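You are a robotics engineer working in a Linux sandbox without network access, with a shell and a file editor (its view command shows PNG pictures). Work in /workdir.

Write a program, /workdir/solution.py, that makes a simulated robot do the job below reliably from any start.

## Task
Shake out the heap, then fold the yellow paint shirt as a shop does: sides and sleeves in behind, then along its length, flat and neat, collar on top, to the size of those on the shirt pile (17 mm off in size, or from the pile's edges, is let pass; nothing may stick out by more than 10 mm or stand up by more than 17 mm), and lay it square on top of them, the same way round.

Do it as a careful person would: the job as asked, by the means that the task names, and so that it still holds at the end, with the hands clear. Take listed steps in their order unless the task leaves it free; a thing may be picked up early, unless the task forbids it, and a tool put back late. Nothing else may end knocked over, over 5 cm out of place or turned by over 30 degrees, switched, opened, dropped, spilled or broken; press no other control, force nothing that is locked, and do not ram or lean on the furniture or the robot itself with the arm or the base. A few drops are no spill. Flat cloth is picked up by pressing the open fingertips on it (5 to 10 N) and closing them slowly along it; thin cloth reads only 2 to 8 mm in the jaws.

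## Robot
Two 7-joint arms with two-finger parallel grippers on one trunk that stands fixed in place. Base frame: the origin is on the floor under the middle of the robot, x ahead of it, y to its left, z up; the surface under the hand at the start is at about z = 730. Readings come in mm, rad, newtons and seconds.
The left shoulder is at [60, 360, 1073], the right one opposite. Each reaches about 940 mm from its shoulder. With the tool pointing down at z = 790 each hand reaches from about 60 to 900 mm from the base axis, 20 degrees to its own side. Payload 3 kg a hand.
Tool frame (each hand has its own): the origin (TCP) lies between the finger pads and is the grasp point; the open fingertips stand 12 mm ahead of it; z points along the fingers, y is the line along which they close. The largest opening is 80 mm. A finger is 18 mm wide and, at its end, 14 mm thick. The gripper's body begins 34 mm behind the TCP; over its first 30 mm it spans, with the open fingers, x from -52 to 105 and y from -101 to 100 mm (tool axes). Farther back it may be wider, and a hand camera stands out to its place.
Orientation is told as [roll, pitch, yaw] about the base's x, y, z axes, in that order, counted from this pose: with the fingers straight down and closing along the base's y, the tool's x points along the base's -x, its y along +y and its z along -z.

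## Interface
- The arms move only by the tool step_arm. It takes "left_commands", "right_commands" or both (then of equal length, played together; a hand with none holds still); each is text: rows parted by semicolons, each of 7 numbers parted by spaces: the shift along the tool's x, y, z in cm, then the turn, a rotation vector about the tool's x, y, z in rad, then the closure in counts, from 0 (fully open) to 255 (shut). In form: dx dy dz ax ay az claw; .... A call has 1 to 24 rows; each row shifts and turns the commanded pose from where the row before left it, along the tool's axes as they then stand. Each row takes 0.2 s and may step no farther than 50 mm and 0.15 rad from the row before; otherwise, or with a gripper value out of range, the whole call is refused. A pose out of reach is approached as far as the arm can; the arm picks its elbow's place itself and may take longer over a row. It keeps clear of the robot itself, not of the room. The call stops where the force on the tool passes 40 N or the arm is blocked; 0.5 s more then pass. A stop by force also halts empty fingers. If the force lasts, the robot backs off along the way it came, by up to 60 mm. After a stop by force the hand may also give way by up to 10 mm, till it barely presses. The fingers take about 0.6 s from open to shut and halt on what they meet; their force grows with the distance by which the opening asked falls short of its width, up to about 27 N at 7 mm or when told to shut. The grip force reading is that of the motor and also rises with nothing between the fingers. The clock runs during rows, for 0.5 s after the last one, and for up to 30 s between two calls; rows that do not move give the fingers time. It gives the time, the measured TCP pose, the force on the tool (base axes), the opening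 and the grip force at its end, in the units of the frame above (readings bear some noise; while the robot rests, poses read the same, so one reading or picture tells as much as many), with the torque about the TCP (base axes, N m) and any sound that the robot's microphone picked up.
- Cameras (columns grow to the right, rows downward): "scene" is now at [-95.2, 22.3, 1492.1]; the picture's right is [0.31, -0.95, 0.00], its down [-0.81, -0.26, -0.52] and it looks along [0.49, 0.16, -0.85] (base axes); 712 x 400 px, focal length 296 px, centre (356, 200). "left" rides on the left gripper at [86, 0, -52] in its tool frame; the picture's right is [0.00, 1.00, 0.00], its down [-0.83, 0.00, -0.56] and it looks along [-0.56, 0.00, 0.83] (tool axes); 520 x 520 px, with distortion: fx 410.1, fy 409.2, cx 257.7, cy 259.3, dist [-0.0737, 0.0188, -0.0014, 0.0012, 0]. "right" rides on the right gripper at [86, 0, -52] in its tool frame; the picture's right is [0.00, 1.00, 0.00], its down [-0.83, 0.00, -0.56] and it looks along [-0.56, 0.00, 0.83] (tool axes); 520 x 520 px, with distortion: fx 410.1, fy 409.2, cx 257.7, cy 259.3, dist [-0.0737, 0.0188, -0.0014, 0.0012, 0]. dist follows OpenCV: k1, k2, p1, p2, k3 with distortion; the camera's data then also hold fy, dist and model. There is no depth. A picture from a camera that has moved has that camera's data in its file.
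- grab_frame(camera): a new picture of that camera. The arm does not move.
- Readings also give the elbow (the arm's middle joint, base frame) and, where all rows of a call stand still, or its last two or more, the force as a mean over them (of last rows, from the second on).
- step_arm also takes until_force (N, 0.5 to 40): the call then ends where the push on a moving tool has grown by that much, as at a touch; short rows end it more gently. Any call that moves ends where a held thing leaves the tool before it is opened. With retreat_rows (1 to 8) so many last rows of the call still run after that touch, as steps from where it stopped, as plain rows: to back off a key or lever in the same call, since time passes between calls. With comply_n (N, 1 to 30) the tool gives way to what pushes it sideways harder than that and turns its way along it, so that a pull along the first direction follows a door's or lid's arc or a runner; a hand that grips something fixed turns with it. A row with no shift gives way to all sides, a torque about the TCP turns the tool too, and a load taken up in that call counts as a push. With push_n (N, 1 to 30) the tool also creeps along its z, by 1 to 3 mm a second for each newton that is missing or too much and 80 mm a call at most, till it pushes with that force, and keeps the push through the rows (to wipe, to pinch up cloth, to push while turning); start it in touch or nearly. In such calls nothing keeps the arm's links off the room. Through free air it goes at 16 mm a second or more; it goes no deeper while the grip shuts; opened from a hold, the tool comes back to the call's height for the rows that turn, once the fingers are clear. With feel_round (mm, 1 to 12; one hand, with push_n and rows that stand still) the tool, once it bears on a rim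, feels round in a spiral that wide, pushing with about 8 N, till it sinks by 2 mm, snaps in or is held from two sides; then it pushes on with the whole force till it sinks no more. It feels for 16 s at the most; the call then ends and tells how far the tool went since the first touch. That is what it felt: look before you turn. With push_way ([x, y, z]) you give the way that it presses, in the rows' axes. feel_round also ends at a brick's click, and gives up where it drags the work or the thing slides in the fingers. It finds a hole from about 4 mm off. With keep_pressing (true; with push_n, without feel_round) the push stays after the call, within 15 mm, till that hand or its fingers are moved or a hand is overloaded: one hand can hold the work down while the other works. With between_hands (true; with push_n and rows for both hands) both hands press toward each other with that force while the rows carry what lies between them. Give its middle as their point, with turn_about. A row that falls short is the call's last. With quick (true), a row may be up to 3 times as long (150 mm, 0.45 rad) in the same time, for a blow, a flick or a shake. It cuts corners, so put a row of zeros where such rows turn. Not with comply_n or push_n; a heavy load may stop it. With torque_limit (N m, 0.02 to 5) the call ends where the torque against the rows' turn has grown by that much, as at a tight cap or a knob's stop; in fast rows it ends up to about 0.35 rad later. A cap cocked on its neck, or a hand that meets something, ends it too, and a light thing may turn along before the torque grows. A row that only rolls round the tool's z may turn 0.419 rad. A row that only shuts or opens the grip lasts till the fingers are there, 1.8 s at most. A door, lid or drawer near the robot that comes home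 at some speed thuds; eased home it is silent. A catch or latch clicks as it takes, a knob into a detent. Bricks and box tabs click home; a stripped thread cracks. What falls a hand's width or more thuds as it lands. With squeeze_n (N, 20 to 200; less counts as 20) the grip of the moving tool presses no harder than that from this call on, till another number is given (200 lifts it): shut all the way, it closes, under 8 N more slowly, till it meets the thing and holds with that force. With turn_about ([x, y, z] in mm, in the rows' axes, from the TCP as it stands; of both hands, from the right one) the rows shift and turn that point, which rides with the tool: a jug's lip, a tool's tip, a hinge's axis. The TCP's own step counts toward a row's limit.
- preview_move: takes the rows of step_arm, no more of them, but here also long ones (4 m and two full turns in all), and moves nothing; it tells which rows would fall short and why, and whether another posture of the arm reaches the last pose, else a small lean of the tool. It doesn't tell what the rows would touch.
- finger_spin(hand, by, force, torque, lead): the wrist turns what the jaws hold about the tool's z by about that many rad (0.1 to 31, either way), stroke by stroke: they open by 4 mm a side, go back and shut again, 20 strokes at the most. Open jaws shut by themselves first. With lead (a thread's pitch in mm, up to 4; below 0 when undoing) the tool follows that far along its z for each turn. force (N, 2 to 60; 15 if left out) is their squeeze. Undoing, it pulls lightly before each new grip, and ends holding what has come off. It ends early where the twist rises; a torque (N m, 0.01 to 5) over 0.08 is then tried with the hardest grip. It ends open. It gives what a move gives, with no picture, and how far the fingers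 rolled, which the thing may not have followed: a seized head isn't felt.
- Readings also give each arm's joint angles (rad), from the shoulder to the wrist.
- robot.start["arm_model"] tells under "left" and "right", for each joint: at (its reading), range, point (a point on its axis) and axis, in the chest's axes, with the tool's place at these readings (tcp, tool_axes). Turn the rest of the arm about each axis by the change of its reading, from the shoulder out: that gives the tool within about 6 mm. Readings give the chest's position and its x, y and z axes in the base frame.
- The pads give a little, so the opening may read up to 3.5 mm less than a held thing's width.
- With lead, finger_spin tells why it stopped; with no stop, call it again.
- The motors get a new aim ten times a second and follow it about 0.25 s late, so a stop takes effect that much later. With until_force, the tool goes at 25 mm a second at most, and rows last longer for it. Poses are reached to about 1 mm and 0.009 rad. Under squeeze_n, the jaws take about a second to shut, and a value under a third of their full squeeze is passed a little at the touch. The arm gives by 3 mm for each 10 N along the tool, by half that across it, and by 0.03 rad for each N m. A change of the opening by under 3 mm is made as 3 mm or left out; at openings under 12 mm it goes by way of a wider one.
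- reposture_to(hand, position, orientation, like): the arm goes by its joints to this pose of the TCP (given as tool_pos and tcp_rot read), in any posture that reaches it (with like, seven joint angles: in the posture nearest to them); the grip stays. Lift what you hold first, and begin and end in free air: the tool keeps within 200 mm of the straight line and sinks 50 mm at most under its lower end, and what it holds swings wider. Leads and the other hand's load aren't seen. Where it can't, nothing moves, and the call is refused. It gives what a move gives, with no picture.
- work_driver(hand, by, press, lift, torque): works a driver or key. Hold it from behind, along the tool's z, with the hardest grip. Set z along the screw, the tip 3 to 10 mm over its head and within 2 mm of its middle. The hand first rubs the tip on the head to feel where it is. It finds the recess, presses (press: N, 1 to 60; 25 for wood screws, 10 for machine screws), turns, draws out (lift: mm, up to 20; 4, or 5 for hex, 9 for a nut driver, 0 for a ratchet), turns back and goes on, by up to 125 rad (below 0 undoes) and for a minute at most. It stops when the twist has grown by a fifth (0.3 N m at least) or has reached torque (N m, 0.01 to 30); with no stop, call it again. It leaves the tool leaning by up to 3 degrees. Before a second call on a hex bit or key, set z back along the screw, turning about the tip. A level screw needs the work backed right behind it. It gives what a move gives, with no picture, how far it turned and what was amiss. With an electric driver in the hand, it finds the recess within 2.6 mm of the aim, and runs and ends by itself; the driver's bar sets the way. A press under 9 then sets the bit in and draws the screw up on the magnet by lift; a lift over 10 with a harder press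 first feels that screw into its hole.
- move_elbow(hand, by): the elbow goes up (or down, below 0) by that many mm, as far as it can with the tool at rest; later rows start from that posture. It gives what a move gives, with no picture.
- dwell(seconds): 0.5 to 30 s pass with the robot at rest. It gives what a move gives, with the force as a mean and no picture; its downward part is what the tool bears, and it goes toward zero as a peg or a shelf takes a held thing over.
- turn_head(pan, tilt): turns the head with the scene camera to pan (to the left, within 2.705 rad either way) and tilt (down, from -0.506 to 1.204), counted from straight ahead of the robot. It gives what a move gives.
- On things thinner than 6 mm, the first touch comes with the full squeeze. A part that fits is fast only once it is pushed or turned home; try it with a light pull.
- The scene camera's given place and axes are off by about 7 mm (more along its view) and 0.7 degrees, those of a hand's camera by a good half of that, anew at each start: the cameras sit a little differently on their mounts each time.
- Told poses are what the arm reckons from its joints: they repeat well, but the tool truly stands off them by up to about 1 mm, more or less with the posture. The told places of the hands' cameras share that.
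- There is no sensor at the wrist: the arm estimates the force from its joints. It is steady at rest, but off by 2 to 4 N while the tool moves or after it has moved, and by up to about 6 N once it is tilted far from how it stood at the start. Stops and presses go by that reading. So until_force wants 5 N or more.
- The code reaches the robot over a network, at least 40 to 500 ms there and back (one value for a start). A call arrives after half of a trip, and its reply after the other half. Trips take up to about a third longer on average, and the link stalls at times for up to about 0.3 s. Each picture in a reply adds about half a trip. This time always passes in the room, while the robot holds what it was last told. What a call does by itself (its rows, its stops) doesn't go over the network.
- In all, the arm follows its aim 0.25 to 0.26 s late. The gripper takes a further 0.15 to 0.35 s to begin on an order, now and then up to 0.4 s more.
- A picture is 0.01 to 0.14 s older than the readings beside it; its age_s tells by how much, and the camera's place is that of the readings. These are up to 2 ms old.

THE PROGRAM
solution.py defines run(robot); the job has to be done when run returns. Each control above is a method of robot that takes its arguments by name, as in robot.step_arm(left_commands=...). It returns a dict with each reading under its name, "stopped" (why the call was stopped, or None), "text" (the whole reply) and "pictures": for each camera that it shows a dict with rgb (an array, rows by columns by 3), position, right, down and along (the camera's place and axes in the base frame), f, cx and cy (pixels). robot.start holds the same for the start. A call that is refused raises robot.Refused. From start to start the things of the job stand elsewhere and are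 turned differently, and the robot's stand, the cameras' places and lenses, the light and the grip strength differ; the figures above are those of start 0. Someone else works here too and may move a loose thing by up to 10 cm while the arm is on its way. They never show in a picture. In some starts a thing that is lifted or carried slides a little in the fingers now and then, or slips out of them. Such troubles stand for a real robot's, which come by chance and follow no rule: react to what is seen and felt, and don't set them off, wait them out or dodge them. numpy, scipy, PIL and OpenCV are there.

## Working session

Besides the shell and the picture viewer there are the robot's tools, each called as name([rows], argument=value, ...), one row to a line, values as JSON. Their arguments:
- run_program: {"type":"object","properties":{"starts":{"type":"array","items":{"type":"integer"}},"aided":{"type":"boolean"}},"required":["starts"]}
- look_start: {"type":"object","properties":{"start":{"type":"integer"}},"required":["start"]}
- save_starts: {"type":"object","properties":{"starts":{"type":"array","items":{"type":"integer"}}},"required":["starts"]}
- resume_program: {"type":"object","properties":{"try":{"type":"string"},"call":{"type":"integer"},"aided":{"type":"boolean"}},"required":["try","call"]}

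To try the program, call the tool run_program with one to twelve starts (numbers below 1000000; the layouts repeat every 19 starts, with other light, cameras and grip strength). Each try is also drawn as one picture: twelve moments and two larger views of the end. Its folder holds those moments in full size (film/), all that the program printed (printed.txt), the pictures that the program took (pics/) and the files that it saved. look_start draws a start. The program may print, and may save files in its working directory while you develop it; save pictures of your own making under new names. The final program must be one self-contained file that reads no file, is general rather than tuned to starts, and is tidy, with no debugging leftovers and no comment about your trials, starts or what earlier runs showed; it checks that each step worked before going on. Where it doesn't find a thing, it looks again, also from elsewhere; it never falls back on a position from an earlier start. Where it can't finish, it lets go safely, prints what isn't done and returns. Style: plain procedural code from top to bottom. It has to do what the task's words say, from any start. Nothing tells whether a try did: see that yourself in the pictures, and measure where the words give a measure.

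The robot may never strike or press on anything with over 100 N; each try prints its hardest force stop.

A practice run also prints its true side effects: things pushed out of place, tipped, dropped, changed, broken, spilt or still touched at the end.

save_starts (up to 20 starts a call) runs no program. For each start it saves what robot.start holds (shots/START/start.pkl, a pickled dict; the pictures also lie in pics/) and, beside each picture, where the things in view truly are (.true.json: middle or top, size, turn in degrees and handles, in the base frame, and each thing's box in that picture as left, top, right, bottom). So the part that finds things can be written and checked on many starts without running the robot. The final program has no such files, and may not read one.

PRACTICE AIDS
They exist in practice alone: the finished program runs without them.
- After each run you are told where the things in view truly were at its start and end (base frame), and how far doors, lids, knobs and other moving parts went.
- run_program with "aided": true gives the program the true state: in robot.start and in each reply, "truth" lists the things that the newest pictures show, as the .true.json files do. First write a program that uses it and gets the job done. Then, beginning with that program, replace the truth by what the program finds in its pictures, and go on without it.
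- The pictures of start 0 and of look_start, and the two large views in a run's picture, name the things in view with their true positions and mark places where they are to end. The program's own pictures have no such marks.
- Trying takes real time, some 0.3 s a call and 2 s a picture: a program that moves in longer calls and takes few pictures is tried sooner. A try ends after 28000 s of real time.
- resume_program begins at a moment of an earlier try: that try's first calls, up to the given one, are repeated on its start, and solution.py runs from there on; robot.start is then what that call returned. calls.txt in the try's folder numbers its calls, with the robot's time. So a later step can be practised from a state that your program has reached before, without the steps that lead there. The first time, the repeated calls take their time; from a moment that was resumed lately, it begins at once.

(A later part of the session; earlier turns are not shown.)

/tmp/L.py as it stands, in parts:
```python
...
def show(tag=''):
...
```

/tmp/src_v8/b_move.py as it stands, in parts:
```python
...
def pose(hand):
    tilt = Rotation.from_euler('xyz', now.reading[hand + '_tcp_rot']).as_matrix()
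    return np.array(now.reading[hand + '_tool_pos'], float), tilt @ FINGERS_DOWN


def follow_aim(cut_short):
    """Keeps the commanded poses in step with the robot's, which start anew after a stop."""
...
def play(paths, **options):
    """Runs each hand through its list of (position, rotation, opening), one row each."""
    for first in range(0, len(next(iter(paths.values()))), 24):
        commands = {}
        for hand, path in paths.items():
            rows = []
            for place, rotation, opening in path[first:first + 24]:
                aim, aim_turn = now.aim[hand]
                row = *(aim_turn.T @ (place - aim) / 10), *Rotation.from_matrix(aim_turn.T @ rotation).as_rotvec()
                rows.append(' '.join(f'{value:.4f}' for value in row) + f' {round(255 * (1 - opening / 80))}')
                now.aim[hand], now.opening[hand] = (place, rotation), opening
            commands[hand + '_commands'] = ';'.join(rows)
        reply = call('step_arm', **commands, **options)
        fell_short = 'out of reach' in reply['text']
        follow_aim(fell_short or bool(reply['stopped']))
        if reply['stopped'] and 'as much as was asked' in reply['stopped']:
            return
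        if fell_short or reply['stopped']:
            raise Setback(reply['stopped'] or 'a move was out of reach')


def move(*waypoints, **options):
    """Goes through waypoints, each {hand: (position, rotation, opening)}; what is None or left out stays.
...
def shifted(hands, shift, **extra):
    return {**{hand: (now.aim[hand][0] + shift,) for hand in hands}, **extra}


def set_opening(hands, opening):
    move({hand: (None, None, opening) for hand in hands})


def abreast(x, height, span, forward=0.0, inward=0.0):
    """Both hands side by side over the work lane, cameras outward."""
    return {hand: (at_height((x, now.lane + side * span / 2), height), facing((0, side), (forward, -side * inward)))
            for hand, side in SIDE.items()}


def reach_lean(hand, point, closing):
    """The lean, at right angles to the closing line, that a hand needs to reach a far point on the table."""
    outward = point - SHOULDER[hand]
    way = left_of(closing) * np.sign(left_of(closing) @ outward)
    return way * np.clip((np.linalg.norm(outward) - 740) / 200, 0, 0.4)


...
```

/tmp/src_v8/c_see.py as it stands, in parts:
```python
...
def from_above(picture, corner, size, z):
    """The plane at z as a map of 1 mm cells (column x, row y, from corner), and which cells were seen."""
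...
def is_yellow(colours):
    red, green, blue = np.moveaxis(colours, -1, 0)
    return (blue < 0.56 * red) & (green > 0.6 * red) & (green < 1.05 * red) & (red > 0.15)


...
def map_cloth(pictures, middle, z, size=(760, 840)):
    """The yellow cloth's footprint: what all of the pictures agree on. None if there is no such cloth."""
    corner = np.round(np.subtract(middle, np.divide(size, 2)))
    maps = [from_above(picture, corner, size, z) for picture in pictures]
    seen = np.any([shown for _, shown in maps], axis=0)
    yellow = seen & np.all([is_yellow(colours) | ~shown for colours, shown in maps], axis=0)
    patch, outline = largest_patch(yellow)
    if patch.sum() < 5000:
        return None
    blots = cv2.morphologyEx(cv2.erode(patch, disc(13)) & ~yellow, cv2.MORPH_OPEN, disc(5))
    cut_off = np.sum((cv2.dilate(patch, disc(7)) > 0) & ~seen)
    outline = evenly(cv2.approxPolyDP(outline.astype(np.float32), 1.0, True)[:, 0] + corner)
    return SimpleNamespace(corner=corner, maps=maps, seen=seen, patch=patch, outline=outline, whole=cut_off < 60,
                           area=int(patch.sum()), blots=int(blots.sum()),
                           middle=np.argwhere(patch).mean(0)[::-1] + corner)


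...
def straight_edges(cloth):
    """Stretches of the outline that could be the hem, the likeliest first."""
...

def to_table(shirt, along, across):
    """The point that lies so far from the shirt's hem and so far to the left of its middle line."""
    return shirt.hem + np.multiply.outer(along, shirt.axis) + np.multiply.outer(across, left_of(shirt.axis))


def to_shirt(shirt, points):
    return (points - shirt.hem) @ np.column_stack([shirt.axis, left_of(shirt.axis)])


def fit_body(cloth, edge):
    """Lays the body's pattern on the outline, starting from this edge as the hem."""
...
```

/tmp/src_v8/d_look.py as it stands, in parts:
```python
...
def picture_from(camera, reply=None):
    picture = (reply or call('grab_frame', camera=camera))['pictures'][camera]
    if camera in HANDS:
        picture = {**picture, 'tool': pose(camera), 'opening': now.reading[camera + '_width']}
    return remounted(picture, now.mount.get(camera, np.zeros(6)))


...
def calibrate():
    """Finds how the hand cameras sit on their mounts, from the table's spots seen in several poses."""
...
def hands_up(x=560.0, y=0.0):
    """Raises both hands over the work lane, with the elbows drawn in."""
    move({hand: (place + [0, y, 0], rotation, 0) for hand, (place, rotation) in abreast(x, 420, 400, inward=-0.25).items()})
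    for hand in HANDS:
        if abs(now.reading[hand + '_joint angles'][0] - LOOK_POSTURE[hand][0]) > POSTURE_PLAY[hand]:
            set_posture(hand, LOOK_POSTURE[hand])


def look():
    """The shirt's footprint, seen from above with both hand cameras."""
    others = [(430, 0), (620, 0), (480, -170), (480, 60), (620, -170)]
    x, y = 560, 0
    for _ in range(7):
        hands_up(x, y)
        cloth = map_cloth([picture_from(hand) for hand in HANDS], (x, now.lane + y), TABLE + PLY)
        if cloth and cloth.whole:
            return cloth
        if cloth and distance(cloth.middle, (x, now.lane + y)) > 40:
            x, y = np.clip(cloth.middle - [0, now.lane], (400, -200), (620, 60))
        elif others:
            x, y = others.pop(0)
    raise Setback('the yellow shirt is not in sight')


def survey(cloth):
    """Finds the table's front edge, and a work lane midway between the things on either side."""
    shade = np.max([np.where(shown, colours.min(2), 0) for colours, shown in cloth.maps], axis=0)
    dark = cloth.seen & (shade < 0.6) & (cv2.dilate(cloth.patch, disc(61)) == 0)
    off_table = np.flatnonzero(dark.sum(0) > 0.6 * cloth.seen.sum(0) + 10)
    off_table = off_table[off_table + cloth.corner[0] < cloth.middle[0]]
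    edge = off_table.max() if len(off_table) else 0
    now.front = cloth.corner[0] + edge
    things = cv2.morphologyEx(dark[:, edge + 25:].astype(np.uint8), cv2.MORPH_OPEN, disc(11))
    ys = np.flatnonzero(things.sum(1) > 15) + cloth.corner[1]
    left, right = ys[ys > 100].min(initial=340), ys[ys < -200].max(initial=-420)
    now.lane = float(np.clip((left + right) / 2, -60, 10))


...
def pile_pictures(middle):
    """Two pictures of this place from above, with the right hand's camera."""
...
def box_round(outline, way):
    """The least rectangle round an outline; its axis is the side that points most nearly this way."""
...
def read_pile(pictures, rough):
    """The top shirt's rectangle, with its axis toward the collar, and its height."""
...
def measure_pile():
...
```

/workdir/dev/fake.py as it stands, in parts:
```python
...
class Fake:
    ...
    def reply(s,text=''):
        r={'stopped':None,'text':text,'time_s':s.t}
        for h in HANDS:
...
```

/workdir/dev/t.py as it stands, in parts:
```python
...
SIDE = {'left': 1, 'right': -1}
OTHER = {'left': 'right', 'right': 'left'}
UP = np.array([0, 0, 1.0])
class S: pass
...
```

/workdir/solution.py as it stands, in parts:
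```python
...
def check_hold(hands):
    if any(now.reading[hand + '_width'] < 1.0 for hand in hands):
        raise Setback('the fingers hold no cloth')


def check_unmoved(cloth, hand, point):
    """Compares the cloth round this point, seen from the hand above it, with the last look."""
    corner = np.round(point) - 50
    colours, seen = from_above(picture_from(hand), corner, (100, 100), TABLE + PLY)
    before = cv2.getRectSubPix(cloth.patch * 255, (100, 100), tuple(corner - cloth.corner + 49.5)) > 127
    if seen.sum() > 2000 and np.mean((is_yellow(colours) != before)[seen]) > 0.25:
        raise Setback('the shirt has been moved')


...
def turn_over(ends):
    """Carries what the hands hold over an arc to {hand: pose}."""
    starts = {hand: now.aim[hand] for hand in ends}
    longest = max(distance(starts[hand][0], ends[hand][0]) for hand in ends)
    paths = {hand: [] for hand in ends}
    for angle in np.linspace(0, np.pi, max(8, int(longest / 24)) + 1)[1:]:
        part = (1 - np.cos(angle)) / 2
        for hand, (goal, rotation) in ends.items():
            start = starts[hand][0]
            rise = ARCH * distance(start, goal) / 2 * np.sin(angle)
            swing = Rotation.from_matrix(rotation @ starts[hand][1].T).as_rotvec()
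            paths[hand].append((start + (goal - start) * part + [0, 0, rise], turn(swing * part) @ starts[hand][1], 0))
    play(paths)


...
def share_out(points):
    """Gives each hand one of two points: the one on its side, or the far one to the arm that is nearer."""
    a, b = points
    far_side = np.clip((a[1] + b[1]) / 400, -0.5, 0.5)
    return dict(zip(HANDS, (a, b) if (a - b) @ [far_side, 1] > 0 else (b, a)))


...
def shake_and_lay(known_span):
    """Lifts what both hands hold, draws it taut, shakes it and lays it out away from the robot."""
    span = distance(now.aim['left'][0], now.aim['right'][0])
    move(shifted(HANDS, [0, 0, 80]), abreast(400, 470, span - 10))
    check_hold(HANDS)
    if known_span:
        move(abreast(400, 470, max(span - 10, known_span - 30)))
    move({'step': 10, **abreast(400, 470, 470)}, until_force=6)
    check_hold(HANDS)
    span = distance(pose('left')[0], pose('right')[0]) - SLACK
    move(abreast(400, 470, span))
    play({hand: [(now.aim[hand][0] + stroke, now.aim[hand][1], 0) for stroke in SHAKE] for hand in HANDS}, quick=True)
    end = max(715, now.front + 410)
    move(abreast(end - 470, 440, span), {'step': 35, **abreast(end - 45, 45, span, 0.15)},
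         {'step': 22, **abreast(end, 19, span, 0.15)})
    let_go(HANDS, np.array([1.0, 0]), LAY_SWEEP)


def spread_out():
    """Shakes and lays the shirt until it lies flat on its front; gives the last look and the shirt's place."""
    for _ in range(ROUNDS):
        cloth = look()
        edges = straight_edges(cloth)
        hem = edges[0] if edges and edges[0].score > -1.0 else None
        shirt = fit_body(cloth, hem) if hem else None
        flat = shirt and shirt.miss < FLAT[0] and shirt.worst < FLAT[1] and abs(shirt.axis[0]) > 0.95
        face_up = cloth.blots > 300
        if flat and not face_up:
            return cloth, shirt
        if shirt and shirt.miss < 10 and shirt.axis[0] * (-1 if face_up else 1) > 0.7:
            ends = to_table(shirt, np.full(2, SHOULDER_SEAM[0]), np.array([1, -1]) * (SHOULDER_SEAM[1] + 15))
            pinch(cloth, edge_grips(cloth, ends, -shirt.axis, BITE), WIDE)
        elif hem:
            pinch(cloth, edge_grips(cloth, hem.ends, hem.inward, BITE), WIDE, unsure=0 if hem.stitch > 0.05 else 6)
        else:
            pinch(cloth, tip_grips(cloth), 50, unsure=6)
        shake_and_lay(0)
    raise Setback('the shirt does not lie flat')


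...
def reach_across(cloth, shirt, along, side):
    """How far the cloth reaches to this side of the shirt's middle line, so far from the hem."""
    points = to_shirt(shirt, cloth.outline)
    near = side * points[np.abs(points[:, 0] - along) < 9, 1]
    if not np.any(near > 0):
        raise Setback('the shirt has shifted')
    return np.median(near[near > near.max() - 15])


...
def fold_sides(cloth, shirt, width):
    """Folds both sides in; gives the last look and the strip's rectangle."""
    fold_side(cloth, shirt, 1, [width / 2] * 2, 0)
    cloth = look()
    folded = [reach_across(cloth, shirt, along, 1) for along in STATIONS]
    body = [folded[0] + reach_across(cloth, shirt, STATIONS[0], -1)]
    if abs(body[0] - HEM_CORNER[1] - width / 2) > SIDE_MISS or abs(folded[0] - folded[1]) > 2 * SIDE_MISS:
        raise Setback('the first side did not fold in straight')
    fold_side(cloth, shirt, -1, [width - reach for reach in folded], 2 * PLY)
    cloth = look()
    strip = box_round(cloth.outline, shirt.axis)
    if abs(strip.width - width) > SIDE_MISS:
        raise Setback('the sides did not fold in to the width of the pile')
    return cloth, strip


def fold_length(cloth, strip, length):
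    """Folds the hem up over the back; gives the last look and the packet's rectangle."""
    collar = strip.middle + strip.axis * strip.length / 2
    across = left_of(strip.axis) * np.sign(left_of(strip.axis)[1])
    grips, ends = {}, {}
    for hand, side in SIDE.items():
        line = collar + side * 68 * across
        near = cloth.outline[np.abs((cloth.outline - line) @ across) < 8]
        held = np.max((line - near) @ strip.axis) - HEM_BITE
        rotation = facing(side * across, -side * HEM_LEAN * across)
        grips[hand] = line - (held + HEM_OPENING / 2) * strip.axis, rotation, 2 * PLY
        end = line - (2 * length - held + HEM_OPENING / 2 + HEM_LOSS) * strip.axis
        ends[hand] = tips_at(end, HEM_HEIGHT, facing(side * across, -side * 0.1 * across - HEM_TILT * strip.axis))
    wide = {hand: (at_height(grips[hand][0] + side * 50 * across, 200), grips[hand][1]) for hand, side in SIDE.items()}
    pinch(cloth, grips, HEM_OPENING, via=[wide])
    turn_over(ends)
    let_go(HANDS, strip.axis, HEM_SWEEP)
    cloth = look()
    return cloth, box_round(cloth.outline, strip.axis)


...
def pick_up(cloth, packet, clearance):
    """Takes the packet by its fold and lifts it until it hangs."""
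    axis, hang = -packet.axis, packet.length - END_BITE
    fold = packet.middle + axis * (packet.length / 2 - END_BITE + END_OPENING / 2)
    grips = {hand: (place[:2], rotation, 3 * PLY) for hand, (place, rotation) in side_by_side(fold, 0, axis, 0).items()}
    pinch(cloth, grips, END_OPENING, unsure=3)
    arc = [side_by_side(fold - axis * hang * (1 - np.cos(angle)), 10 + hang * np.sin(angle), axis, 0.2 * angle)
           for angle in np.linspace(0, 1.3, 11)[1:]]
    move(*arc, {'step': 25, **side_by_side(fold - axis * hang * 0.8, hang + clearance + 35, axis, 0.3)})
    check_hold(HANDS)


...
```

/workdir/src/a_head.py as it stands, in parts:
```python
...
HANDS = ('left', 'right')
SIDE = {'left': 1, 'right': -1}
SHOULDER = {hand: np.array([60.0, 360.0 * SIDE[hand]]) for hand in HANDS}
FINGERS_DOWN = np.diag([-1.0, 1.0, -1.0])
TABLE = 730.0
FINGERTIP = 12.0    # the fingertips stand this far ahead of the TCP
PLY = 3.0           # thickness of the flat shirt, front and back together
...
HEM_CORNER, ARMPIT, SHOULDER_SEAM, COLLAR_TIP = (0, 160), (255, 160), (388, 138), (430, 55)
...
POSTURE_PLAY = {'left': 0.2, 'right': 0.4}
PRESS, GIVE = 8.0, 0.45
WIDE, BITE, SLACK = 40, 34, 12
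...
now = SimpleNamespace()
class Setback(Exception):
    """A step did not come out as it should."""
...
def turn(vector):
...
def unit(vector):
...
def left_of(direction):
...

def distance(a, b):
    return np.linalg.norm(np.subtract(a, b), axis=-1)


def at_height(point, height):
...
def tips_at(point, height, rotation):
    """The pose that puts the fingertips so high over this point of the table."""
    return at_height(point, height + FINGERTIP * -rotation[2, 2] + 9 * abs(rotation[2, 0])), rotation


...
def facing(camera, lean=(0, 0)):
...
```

View /tmp/l.png

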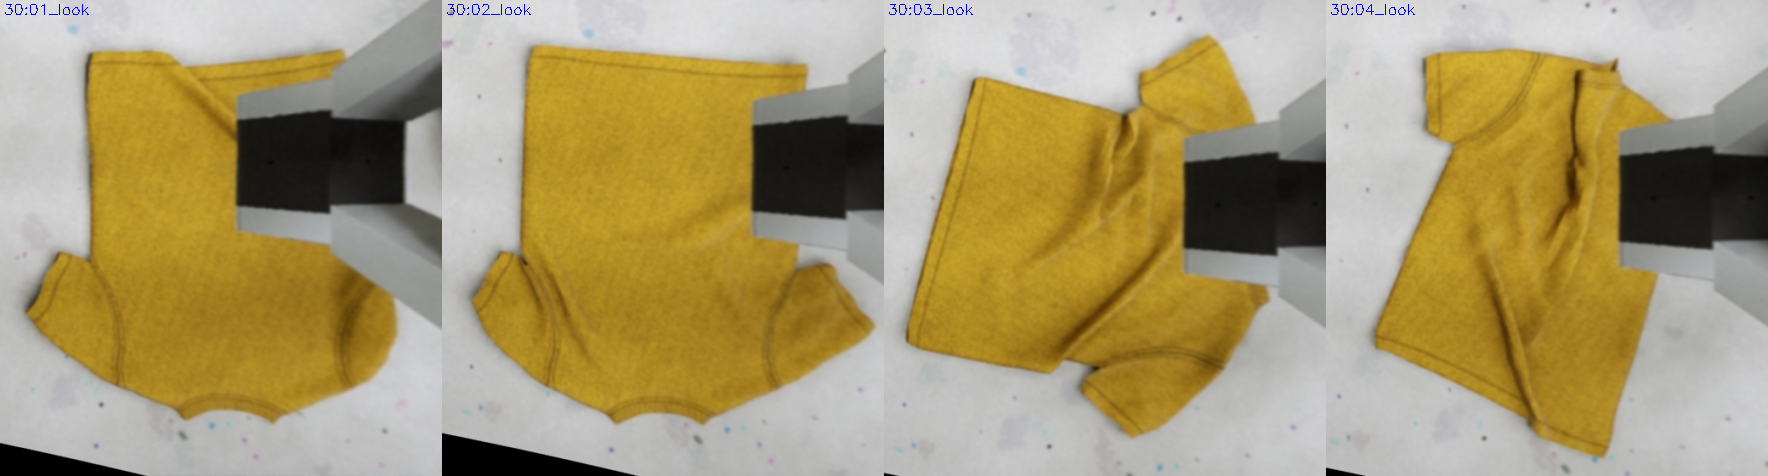

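```bash
cd /workdir && cat > src/e_job.py <<'E'
# ---------------------------------------------------------------- handling cloth

def check_hold(hands):
    if any(now.reading[hand + '_width'] < 1.0 for hand in hands):
        raise Setback('the fingers hold no cloth')


def check_unmoved(cloth, hand, point):
    """Compares the cloth round this point, seen from the hand above it, with the last look."""
    corner = np.round(point) - 50
    colours, seen = from_above(picture_from(hand), corner, (100, 100), cloth.level)
    before = cv2.getRectSubPix(cloth.patch * 255, (100, 100), tuple(corner - cloth.corner + 49.5)) > 127
    if seen.sum() > 2000 and np.mean((is_yellow(colours) != before)[seen]) > 0.3:
        raise Setback('the shirt has been moved')


def over(spots, height, opening, step=45):
    """The waypoint that puts the fingertips so high over {hand: (point, rotation)}."""
    return {'step': step, **{hand: (*tips_at(point, height, rotation), opening) for hand, (point, rotation) in spots.items()}}


def pinch(cloth, spots, opening, thickness=PLY, via=()):
    """Presses the open fingertips on the cloth at {hand: (point, rotation)} and closes them."""
    def pressing(heights):
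        return {'step': 12, **{hand: (*tips_at(point, heights[hand], rotation), opening) for hand, (point, rotation) in spots.items()}}

    move(*via, over(spots, 110, opening))
    for hand, (point, _) in spots.items():
        check_unmoved(cloth, hand, point)
    heights = dict.fromkeys(spots, thickness - PRESS)
    move(over(spots, thickness + 18, opening), pressing(heights))
    for _ in range(4):
        give = {hand: pose(hand)[0][2] - now.aim[hand][0][2] for hand in spots}
        wrong = [hand for hand in spots if give[hand] > PRESS + 1.5 or (give[hand] < PRESS - 1.5 and heights[hand] > -2)]
        if not wrong:
            break
        heights.update({hand: heights[hand] + give[hand] - PRESS for hand in wrong})
        move(pressing(heights))
    set_opening(spots, 0)
    check_hold(spots)


def let_go(way, opening=40):
    """Lets the held edge fall flat and draws the hands off along this way and upward."""
    check_hold(HANDS)
    set_opening(HANDS, opening)
    move(shifted(HANDS, [*(25 * way), 15], step=15), shifted(HANDS, [*(25 * way), 80]))


def turn_over(ends):
    """Carries what the hands hold over an arc to {hand: pose}."""
    starts = {hand: now.aim[hand] for hand in ends}
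    longest = max(distance(starts[hand][0], ends[hand][0]) for hand in ends)
    paths = {hand: [] for hand in ends}
    for angle in np.linspace(0, np.pi, max(8, int(longest / 24)) + 1)[1:]:
        part = (1 - np.cos(angle)) / 2
        for hand, (goal, rotation) in ends.items():
            start = starts[hand][0]
            rise = (ARCH * distance(start[:2], goal[:2]) - (goal - start)[2]) / 2 * np.sin(angle)
            swing = Rotation.from_matrix(rotation @ starts[hand][1].T).as_rotvec()
            paths[hand].append((start + (goal - start) * part + [0, 0, rise], turn(swing * part) @ starts[hand][1], 0))
    play(paths)


def slide(strokes, via=()):
    """Sets the shut fingertips on the cloth and draws it over the table through a list of {hand: (point, rotation)}."""
    move(*via, over(strokes[0], 100, 0), over(strokes[0], 20, 0), *[over(spots, TOUCH, 0, 16) for spots in strokes],
         over(strokes[-1], 100, 0))


def apart(spots):
    """The waypoint from which hands that work one behind the other come in, each from its own side."""
    return {hand: (at_height((min(point[0], 720), now.lane + 125 * SIDE[hand]), 200), rotation)
            for hand, (point, rotation) in spots.items()}


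# ---------------------------------------------------------------- shaking out

def share_out(points):
    """Gives each hand one of two points: the one on its side, or the far one to the arm that is nearer."""
    a, b = points
    far_side = np.clip((a[1] + b[1]) / 400, -0.5, 0.5)
    return dict(zip(HANDS, (a, b) if (a - b) @ [far_side, 1] > 0 else (b, a)))


def tip_spots(cloth):
    """Where to pinch the two tips of the cloth that lie farthest apart."""
    outline = cloth.outline[::2]
    gaps = distance(outline[:, None], outline)
    tips = share_out(outline[list(np.unravel_index(gaps.argmax(), gaps.shape))])
    cells = np.argwhere(cloth.patch)[::5, ::-1] + cloth.corner
    spots = {}
    for hand, side in SIDE.items():
        outward = unit(tips[hand] - cells[distance(cells, tips[hand]) < 45].mean(0))
        camera = unit(outward + side * unit(tips['left'] - tips['right']))
        point = tips[hand] - 34 * outward
        spots[hand] = point, facing(camera, reach_lean(hand, point, left_of(camera)))
    return spots


def hem_spots(cloth, hem):
    """Where to pinch the hem near its two ends."""
    ends = share_out(hem.ends)
    spots = {}
    for hand, side in SIDE.items():
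        camera = side * unit(ends['left'] - ends['right'])
        point = ends[hand] - 18 * camera
        near = cloth.outline[(np.abs((cloth.outline - point) @ camera) < 5) & (distance(cloth.outline, point) < 50)]
        if len(near):
            point = point + hem.inward * np.min((near - point) @ hem.inward)
        point = point + hem.inward * (LAY_BITE - LAY_OPENING / 2)
        spots[hand] = point, facing(camera, reach_lean(hand, point, left_of(camera)))
    return spots


def shake_and_lay():
    """Lifts what both hands hold, draws it taut, shakes it and lays it out away from the robot."""
    span = distance(now.aim['left'][0], now.aim['right'][0])
    move(shifted(HANDS, [0, 0, 80]), abreast(400, 470, max(span - 10, 150)))
    check_hold(HANDS)
    move({'step': 10, **abreast(400, 470, 470)}, until_force=6)
    check_hold(HANDS)
    span = distance(pose('left')[0], pose('right')[0]) - SLACK
    move(abreast(400, 470, span))
    play({hand: [(now.aim[hand][0] + stroke, now.aim[hand][1], 0) for stroke in SHAKE] for hand in HANDS}, quick=True)
    end = max(690, now.front + 425)
    spare = REACH - distance((end, abs(now.lane) - span / 2), SHOULDER['right'])
    lean = np.clip(spare / WRIST, 0, LAY_LEAN)
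    move(abreast(end - 435, 440, span), {'step': 35, **abreast(end - 35, 85, span, -0.8 * lean)},
         {'step': 20, **abreast(end, 60, span, -lean)})
    let_go(np.array([min(1.0, 0.3 + 2 * lean), 0]))


def turn_round(cloth, angle):
    """Turns the spread shirt on the table by about this angle."""
    middle, goal = cloth.middle, np.array([now.front + 320, now.lane - 50])
    steps = int(abs(angle) / 1.2) + 1
    swing = 1.15 * angle / steps
    for _ in range(steps):
        strokes = []
        for part in np.linspace(0, 1, 7):
            across = turned((0, 1), (part - 0.5) * swing)
            strokes.append({hand: (middle + part * (goal - middle) + 105 * side * across, facing(side * across, -0.1 * side * across))
                            for hand, side in SIDE.items()})
        slide(strokes)
        middle = goal


def read_shirt():
    """Looks at the shirt; gives the look, its likeliest hem and its place, or None for those that don't show."""
    cloth = look()
    edges = straight_edges(cloth)
    if not edges or edges[0].score < -1.0:
        return cloth, None, None
    shirt = fit_body(cloth, edges[0])
    flat = shirt.miss < FLAT[0] and shirt.worst < FLAT[1] and shirt.axis[0] < -0.97 and cloth.blots < BLOTS
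    return cloth, edges[0], shirt if flat else None


def spread_out():
    """Shakes and lays the shirt until it lies flat on its front, collar toward the robot."""
    for _ in range(ROUNDS):
        cloth, hem, shirt = read_shirt()
        if shirt:
            return cloth, shirt
        if not hem:
            pinch(cloth, tip_spots(cloth), 50, thickness=3 * PLY)
            shake_and_lay()
            continue
        # Laid out by its hem, the shirt turns over if the hem lay nearest, and stays as it is otherwise.
        angle = angle_between(hem.inward, (1 if cloth.blots > BLOTS else -1, 0))
        if abs(angle) > 0.9:
            turn_round(cloth, angle)
        else:
            pinch(cloth, hem_spots(cloth, hem), LAY_OPENING, thickness=PLY if hem.stitch > 0.05 else 2 * PLY)
            shake_and_lay()
    raise Setback('the shirt does not lie flat')


def in_file(shirt, far_hand, points, lean=0.0, also=None):
    """Spots for both hands on one side of the shirt, one near the hem and one near the sleeve, fingertips leaned outward."""
    outward = SIDE[far_hand] * across_of(shirt)
    far_lean = max((reach_lean(far_hand, point - lean * WRIST * outward, outward) for point in (points[0], also) if point is not None),
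                   key=np.linalg.norm)
    return {far_hand: (points[0], facing(-shirt.axis, far_lean + lean * outward)),
            OTHER[far_hand]: (points[1], facing(-shirt.axis, -DUCK * shirt.axis + lean * outward))}


def draw_out_sleeves(shirt):
    """Slides the shirt to the right and back, so that the table rolls out the sleeve that trails."""
    for hand, sleeve, goal in (('right', 135, now.lane - SHUFFLE), ('left', 185, now.lane + 5)):
        shift = np.array([0, goal - to_table(shirt, 200, 0)[1]])
        points = to_table(shirt, np.array([70, 305]), SIDE[hand] * np.array([125, sleeve]))
        strokes = [in_file(shirt, hand, points + part * shift, 0.15) for part in (0, 1)]
        slide(strokes, via=[apart(strokes[0])])
        move(apart(strokes[1]))
        shirt = SimpleNamespace(hem=shirt.hem + shift * 0.95, axis=shirt.axis)
    cloth, _, shirt = read_shirt()
    if not shirt:
        raise Setback('the shirt does not lie flat')
    return cloth, shirt


# ---------------------------------------------------------------- folding

def reach_across(cloth, shirt, along, side):
    """How far the cloth reaches to this side of the shirt's middle line, so far from the hem."""
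    points = to_shirt(shirt, cloth.outline)
    near = side * points[np.abs(points[:, 0] - along) < 9, 1]
    if not np.any(near > 0):
        raise Setback('the shirt has shifted')
    return np.median(near[near > near.max() - 15])


def sleeve_tip(cloth, shirt, side):
    """How far from the hem the sleeve on this side reaches out farthest."""
    alongs = np.arange(290, 345, 5)
    return alongs[np.argmax([reach_across(cloth, shirt, along, side) for along in alongs])]


def fold_side(cloth, shirt, hand, creases):
    """Folds this hand's side and sleeve over the back, to lie so far from the middle line at the hem and at the sleeve."""
    side = SIDE[hand]
    alongs = np.array([CORNER_STATION, sleeve_tip(cloth, shirt, side)])
    held = np.array([reach_across(cloth, shirt, along, side) for along in alongs]) - SIDE_BITE
    flaps = held - creases
    # Closing, the fingers draw the whole shirt outward by half of their opening.
    starts = to_table(shirt, alongs, side * (held + SIDE_OPENING / 2))
    ends = to_table(shirt, alongs, side * (creases - flaps + SIDE_OPENING / 2 + SIDE_LOSS))
    spots = in_file(shirt, hand, starts)
    pinch(cloth, spots, SIDE_OPENING, via=[apart(spots)])
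    turn_over({name: tips_at(point, height, rotation)
               for (name, (point, rotation)), height in zip(in_file(shirt, hand, ends, SIDE_LEAN).items(), SIDE_HEIGHTS)})
    let_go(-side * across_of(shirt), 34)
    move(apart(spots))


def fold_sides(cloth, shirt, width):
    """Folds both sides in, the hem end a little narrower; gives the last look and the strip's rectangle."""
    widths = np.array([width - TAPER, width])
    fold_side(cloth, shirt, 'left', widths / 2)
    cloth = look(2 * PLY)
    folded = np.array([reach_across(cloth, shirt, along, 1) for along in (CORNER_STATION, 320)])
    left_over = folded[0] + reach_across(cloth, shirt, CORNER_STATION, -1) - HEM_CORNER[1]
    if abs(left_over - widths[0] / 2) > SIDE_MISS or abs(np.diff(folded - widths / 2)) > 2 * SIDE_MISS:
        raise Setback('the first side did not fold in straight')
    fold_side(cloth, shirt, 'right', widths - folded)
    cloth = look(2 * PLY)
    strip = box_round(cloth.outline, shirt.axis)
    if abs(strip.width - width) > SIDE_MISS:
        raise Setback('the sides did not fold in to the width of the pile')
    return cloth, strip


def fold_length(cloth, strip, length):
    """Folds the hem up over the back; gives the last look and the packet's rectangle."""
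    collar, across = strip.middle + strip.axis * strip.length / 2, across_of(strip)
    spots, ends = {}, {}
    for hand, side in SIDE.items():
        line = collar + side * HEM_SPAN / 2 * across
        near = cloth.outline[np.abs((cloth.outline - line) @ across) < 8]
        held = np.max((line - near) @ strip.axis) - HEM_BITE
        start = line - (held + HEM_OPENING / 2) * strip.axis
        inward = np.clip((distance(start, SHOULDER[hand]) - 700) / 250, 0.12, 0.34)
        spots[hand] = start, facing(side * across, -side * inward * across)
        end = line - (2 * length - held + HEM_OPENING / 2 + HEM_LOSS) * strip.axis
        ends[hand] = tips_at(end, HEM_HEIGHT, facing(side * across, -side * 0.12 * across - HEM_LEAN * strip.axis))
    pinch(cloth, spots, HEM_OPENING, thickness=2 * PLY)
    turn_over(ends)
    let_go(strip.axis)
    cloth = look(3 * PLY)
    packet = box_round(cloth.outline, strip.axis)
    if abs(packet.length - length) > LENGTH_MISS or abs(packet.width - strip.width) > SIDE_MISS:
        raise Setback('the shirt did not fold to the length of the pile')
    return cloth, packet


# ---------------------------------------------------------------- moving the pile

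def moved(pile, middle, swing):
    return SimpleNamespace(**{**vars(pile), 'middle': np.array(middle, float), 'axis': turned(pile.axis, swing)})


def push_pile(pile, goal, loaded):
    """Pushes the pile over an arc to the goal, with the right hand's open fingertips low against one side."""
    swing, chord = angle_between(pile.axis, goal.axis), goal.middle - pile.middle
    sides = [(way * pile.axis, pile.length) for way in (1, -1)] + [(way * left_of(pile.axis), pile.width) for way in (1, -1)]
    way, depth = max(sides, key=lambda side: side[0] @ turned(chord, -swing / 2))

    def behind(part, gap, rise=0.0, step=45):
        angle = part * swing
        middle = pile.middle + part * turned(chord, (angle - swing) / 2) * np.sinc(angle / 2 / np.pi) / np.sinc(swing / 2 / np.pi)
        ahead = turned(way, angle)
        point = middle - ahead * (depth / 2 + PUSHER + gap)
        if loaded:      # leaned so far that the hand stays clear of the shirt on top
            return {'step': step, 'right': (at_height(point, 24 + rise), facing(ahead, 0.8 * ahead), 80)}
        lean = np.clip((distance(point, SHOULDER['right']) - REACH + 10) / WRIST, 0, 0.45)
        return {'step': step, 'right': (at_height(point, 24 + 30 * lean + rise), facing(-ahead, lean * turned(pile.axis, angle)), 80)}

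    parts = np.linspace(0, 1, int(np.linalg.norm(chord) / 17) + 2)
    move(behind(0, 22, 200), behind(0, 22, 40), behind(0, 22, step=15))
    move(*[behind(part, 0, step=24) for part in parts], behind(1, 15, step=15), behind(1, 15, 200))


def route_for(pile, packet):
    """The places that the pile passes on its way to lie beside the packet, where both hands reach it."""
    y, routes = packet.middle[1] - BERTH_GAP, []
    for swing in np.arange(-0.8, 0.81, 0.04):
        for drift in np.arange(-0.32, 0.33, 0.04):
            way = turned(left_of(pile.axis), drift + swing / 2)
            run = (y - pile.middle[1]) / way[1]
            # How far off the side's middle the push has to bear; it must stay between the fingers.
            bearing = abs(pile.width / 2 * np.tan(drift)) + abs(pile.width * pile.length / 6 * swing / max(abs(run), 1))
            stop = moved(pile, pile.middle + run * way, swing)
            if bearing < 34:
                routes.append((((stop.middle[0] - BERTH_X) / 50) ** 2 + (stop.axis[1] / 0.2) ** 2 + (bearing / 50) ** 2, stop))
    stop = min(routes, key=lambda route: route[0])[1]
    return [pile, stop] + ([moved(stop, (BERTH_X + 15, y), 0)] if stop.middle[0] > BERTH_X + 45 else [])


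def park_left():
    move({'left': (at_height((450, 260), 380), facing((0, 1)))})


def fetch_pile(packet):
    """Slides the pile to where both hands reach it; its route is kept for the way back."""
    park_left()
    now.route = route_for(measure_pile(), packet)
    for start, goal in zip(now.route, now.route[1:]):
        push_pile(start, goal, loaded=False)
    pile = read_pile(pile_pictures(goal.middle), goal.middle)
    if not pile or distance(pile.middle, goal.middle) > 40 or pile.axis @ goal.axis < 0.95:
        raise Setback('the pile did not follow the push')
    now.route[-1] = pile
    return pile


def return_pile():
    """Slides the pile back to where it stood."""
    park_left()
    while len(now.route) > 1:
        push_pile(now.route[-1], now.route[-2], loaded=True)
        now.route.pop()


# ---------------------------------------------------------------- stacking

def side_by_side(point, axis, lean):
    """Spots for both hands on the packet's fold, whose middle is at this point."""
    across = left_of(axis)
    return {hand: (point + side * END_SPAN / 2 * across, facing(side * across, lean * axis - side * END_INWARD[hand] * across))
            for hand, side in SIDE.items()}


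def pick_up(cloth, packet, clearance):
    """Takes the packet by its fold and lifts it until it hangs."""
    axis, hang = -packet.axis, packet.length - END_BITE
    fold = packet.middle + axis * (packet.length / 2 - END_BITE + END_OPENING / 2)
    pinch(cloth, side_by_side(fold, axis, 0), END_OPENING, thickness=4 * PLY)
    move(*[over(side_by_side(fold - axis * hang * (1 - np.cos(angle)), axis, 0.2 * angle), 10 + hang * np.sin(angle), 0)
           for angle in np.linspace(0, 1.3, 11)[1:]],
         over(side_by_side(fold - axis * hang * 0.8, axis, 0.3), hang + clearance + 45, 0, 25))
    check_hold(HANDS)


def lay_on(pile, length):
    """Lays the hanging packet on the pile, collar end first, so that its front comes on top."""
    hang, top = length - END_BITE, pile.height + PILE_LOFT
    end = pile.middle - pile.axis * (length / 2 - END_BITE)
    start = end + pile.axis * (hang + OVER)
    move(over(side_by_side(start, pile.axis, END_LEAN), top + hang + 35, 0, 30))
    check_hold(HANDS)
    move(over(side_by_side(start, pile.axis, END_LEAN), top + hang + 8, 0, 15),
         over(side_by_side(end + 25 * pile.axis, pile.axis, END_LEAN), top + END_CLEAR + 18, 0, 20),
         over(side_by_side(end, pile.axis, END_LEAN), top + END_CLEAR, 0, 12))
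    check_hold(HANDS)
    set_opening(HANDS, END_SLIT)
    move(shifted(HANDS, [*(-END_SWEEP * pile.axis), 0], step=12), shifted(HANDS, [*(-END_SWEEP * pile.axis), 90]))


def inspect(pile):
    """How far the shirt's four edges stand out over the pile's: collar, fold, left, right."""
    cloth = map_cloth(pile_pictures(pile.middle), pile.middle, TABLE + pile.height + PILE_LOFT + 10, (440, 440))
    if not cloth:
        raise Setback('the shirt does not lie on the pile')
    points = (cloth.outline - pile.middle) @ np.column_stack([pile.axis, left_of(pile.axis)])
    return np.column_stack([points.max(0), -points.min(0)]).ravel() - np.repeat([pile.length, pile.width], 2) / 2


def run(robot):
    now.robot, now.reading, now.mount, now.lane, now.route = robot, robot.start, {}, -40.0, []
    now.aim = {hand: pose(hand) for hand in HANDS}
    now.opening = dict.fromkeys(HANDS, 80)
    calibrate()
    survey(look())
    pile = measure_pile()
    cloth, shirt = spread_out()
    cloth, shirt = draw_out_sleeves(shirt)
    cloth, strip = fold_sides(cloth, shirt, pile.width + 3)
    cloth, packet = fold_length(cloth, strip, pile.length + 3 - GROWTH)
    pile = fetch_pile(packet)
    hands_up()
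    pick_up(cloth, packet, pile.height)
    lay_on(pile, packet.length + GROWTH)
    park_left()
    inspect(pile)
    return_pile()
    inspect(now.route[0])
E
python - <<'E'
s=open('/workdir/src/a_head.py').read()
a=s.index('PRESS, GIVE'); b=s.index('now = ')
s=s[:a]+'''REACH, WRIST = 785, 207
PRESS, TOUCH = 3.3, 1.0
LAY_OPENING, LAY_BITE, LAY_LEAN, SLACK = 38, 27, 0.45, 12
SHAKE = np.array([(0, 0, 90), (0, 0, 0), (0, 0, 90), (0, 0, 0)])
ROUNDS, FLAT, BLOTS, SHUFFLE = 7, (6, 16), 500, 100
ARCH, DUCK, CORNER_STATION, TAPER = 0.85, 0.32, 24, 12
SIDE_OPENING, SIDE_BITE, SIDE_LOSS, SIDE_LEAN, SIDE_HEIGHTS, SIDE_MISS = 34, np.array([22, 26]), np.array([12, 14]), 0.5, (22, 38), 14
HEM_SPAN, HEM_OPENING, HEM_BITE, HEM_LOSS, HEM_LEAN, HEM_HEIGHT, LENGTH_MISS = 130, 38, 27, 18, 0.55, 50, 14
END_OPENING, END_BITE, END_SWEEP, END_LEAN, END_CLEAR, OVER, GROWTH = 48, 32, 55, 0.5, 16, 15, 12
END_SPAN, END_INWARD, END_SLIT = 130, {'left': 0.25, 'right': 0.0}, 28
PUSHER, BERTH_X, BERTH_GAP, PILE_LOFT = 14, 575, 235, 7

'''+s[b:]
s=s.replace("SHOULDER = {","OTHER = {'left': 'right', 'right': 'left'}\nSHOULDER = {")
s=s.replace('''def distance(a, b):''','''def turned(direction, angle):
    return np.cos(angle) * np.asarray(direction) + np.sin(angle) * left_of(direction)


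def angle_between(first, second):
    return np.arctan2(left_of(first) @ second, np.dot(first, second))


def distance(a, b):''')
s=s.replace("return at_height(point, height + FINGERTIP * -rotation[2, 2] + 9 * abs(rotation[2, 0])), rotation",
 "return at_height(point, height + 9 * abs(rotation[2, 0])) - FINGERTIP * rotation[:, 2], rotation")
open('/workdir/src/a_head.py','w').write(s)
s=open('/workdir/src/c_see.py').read()
s=s.replace('''def to_table(shirt, along, across):
    """The point that lies so far from the shirt's hem and so far to the left of its middle line."""
    return shirt.hem + np.multiply.outer(along, shirt.axis) + np.multiply.outer(across, left_of(shirt.axis))''','''def across_of(shirt):
    """The way across a shirt; it is the robot's left where the collar points at the robot."""
    return -left_of(shirt.axis)


def to_table(shirt, along, across):
    """The point that lies so far from the shirt's hem and so far across from its middle line."""
    return shirt.hem + np.multiply.outer(along, shirt.axis) + np.multiply.outer(across, across_of(shirt))''')
s=s.replace("np.column_stack([shirt.axis, left_of(shirt.axis)])","np.column_stack([shirt.axis, across_of(shirt)])")
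s=s.replace("return SimpleNamespace(corner=corner, maps=maps,","return SimpleNamespace(corner=corner, level=z, maps=maps,")
open('/workdir/src/c_see.py','w').write(s)
s=open('/workdir/src/d_look.py').read()
s=s.replace('''def look():
    """The shirt's footprint, seen from above with both hand cameras."""''','''def look(height=PLY):
    """The shirt's footprint, whose rim is about so high, seen from above with both hand cameras."""''').replace("(x, now.lane + y), TABLE + PLY)","(x, now.lane + y), TABLE + height)")
s=s.replace('''    left, right = ys[ys > 100].min(initial=340), ys[ys < -200].max(initial=-420)
    now.lane = float(np.clip((left + right) / 2, -60, 10))''','''    now.lane = float(np.clip(ys[ys > 100].min(initial=400) - 270, -60, 30))''').replace("and a work lane midway between the things on either side.","and a work lane that leaves the hands room beside what stands on the left.")
open('/workdir/src/d_look.py','w').write(s)
s=open('/workdir/src/b_move.py').read()
s=s.replace('''        fell_short = 'out of reach' in reply['text']
        follow_aim(fell_short or bool(reply['stopped']))
        if reply['stopped'] and 'as much as was asked' in reply['stopped']:
            return
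        if fell_short or reply['stopped']:
''','''        lag = max(distance(now.aim[hand][0], pose(hand)[0]) for hand in paths)
        fell_short = 'out of reach' in reply['text']
        follow_aim(fell_short or bool(reply['stopped']))
        if reply['stopped'] and 'as much as was asked' in reply['stopped']:
            return
        if reply['stopped'] or (fell_short and lag > 10):
''')
open('/workdir/src/b_move.py','w').write(s)
E
cat > /tmp/sv.py <<'E'
import pickle,glob,numpy as np
ns={}
exec(''.join(open(f).read() for f in sorted(glob.glob('/workdir/src/[a-e]_*.py'))),ns)
for d in sorted(glob.glob('/workdir/runs/00[78]_start*')):
    try: pics,truth,mid,z=pickle.load(open(d+'/01_look.pkl','rb'))[:4]
    except Exception as e: print(d,e); continue
    ns['survey'](ns['map_cloth'](pics,mid,z)); out=[]
    for f in sorted(glob.glob(d+'/*_look.pkl'))[2:5]:
        p=pickle.load(open(f,'rb')); c=ns['map_cloth'](p[0],p[2],p[3]); e=ns['straight_edges'](c)
        out.append((c.blots,round(e[0].score,1) if e else None,round(e[0].inward[0],1) if e else None))
    print(d[14:],ns['now'].front,ns['now'].lane,out)
E
python /tmp/sv.py 2>&1 | sed 's/np.float64//g'; grep -h LAYOUT runs/008*/log.txt | cut -c1-12 | tr '\n' ' '; ls -d runs/008*
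```

```text
007_start0 199.0 8.0 []
007_start1 252.0 4.0 []
007_start11 200.0 30.0 []
007_start12 201.0 -37.0 []
007_start15 350.0 16.0 []
007_start16 301.0 -1.0 []
007_start17 202.0 9.0 []
007_start3 299.0 4.0 []
007_start5 200.0 30.0 []
007_start7 199.0 30.0 []
007_start8 300.0 30.0 []
007_start9 200.0 -4.0 []
008_start19 200.0 6.0 []
008_start20 250.0 4.0 [(3424, (1.3), (1.0)), (0, (0.6), (-1.0)), (0, (0.0), (0.9))]
008_start21 202.0 30.0 [(2811, (1.3), (1.0)), (0, (0.9), (-1.0)), (0, (-1.1), (0.9))]
008_start23 200.0 -10.0 [(3331, (1.3), (1.0)), (0, (1.0), (-1.0)), (0, (1.2), (-1.0))]
008_start24 199.0 30.0 []
008_start25 250.0 -48.0 [(3467, (1.3), (1.0)), (0, (0.7), (-1.0)), (0, (0.4), (-1.0))]
008_start26 200.0 30.0 [(3140, (1.3), (1.0)), (0, (1.1), (-1.0)), (0, (0.1), (-1.0))]
008_start28 203.0 -7.0 [(3057, (1.4), (1.0)), (0, (-0.0), (-1.0)), (0, (-0.6), (1.0))]
008_start29 202.0 30.0 [(2686, (1.2), (1.0)), (0, (0.9), (-1.0)), (0, (-1.9), (0.9))]
008_start30 199.0 30.0 [(3138, (1.3), (1.0)), (0, (1.1), (-1.0)), (38, (0.4), (-1.0))]
008_start31 202.0 -39.0 [(3225, (1.3), (1.0)), (0, (-0.1), (-1.0)), (0, (-0.7), (-1.0))]
008_start34 350.0 16.0 [(3228, (1.3), (1.0)), (0, (1.2), (-1.0)), (0, (-0.0), (-1.0))]
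LAYOUT 1 Non LAYOUT 18 No LAYOUT 15 No LAYOUT 6 {'S LAYOUT 5 {'S LAYOUT 16 No LAYOUT 9 {'C LAYOUT 6 {'S LAYOUT 18 No LAYOUT 1 Non LAYOUT 6 {'S LAYOUT 16 No runs/008_start19
runs/008_start20
runs/008_start21
runs/008_start23
runs/008_start24
runs/008_start25
runs/008_start26
runs/008_start28
runs/008_start29
runs/008_start30
runs/008_start31
runs/008_start34
```

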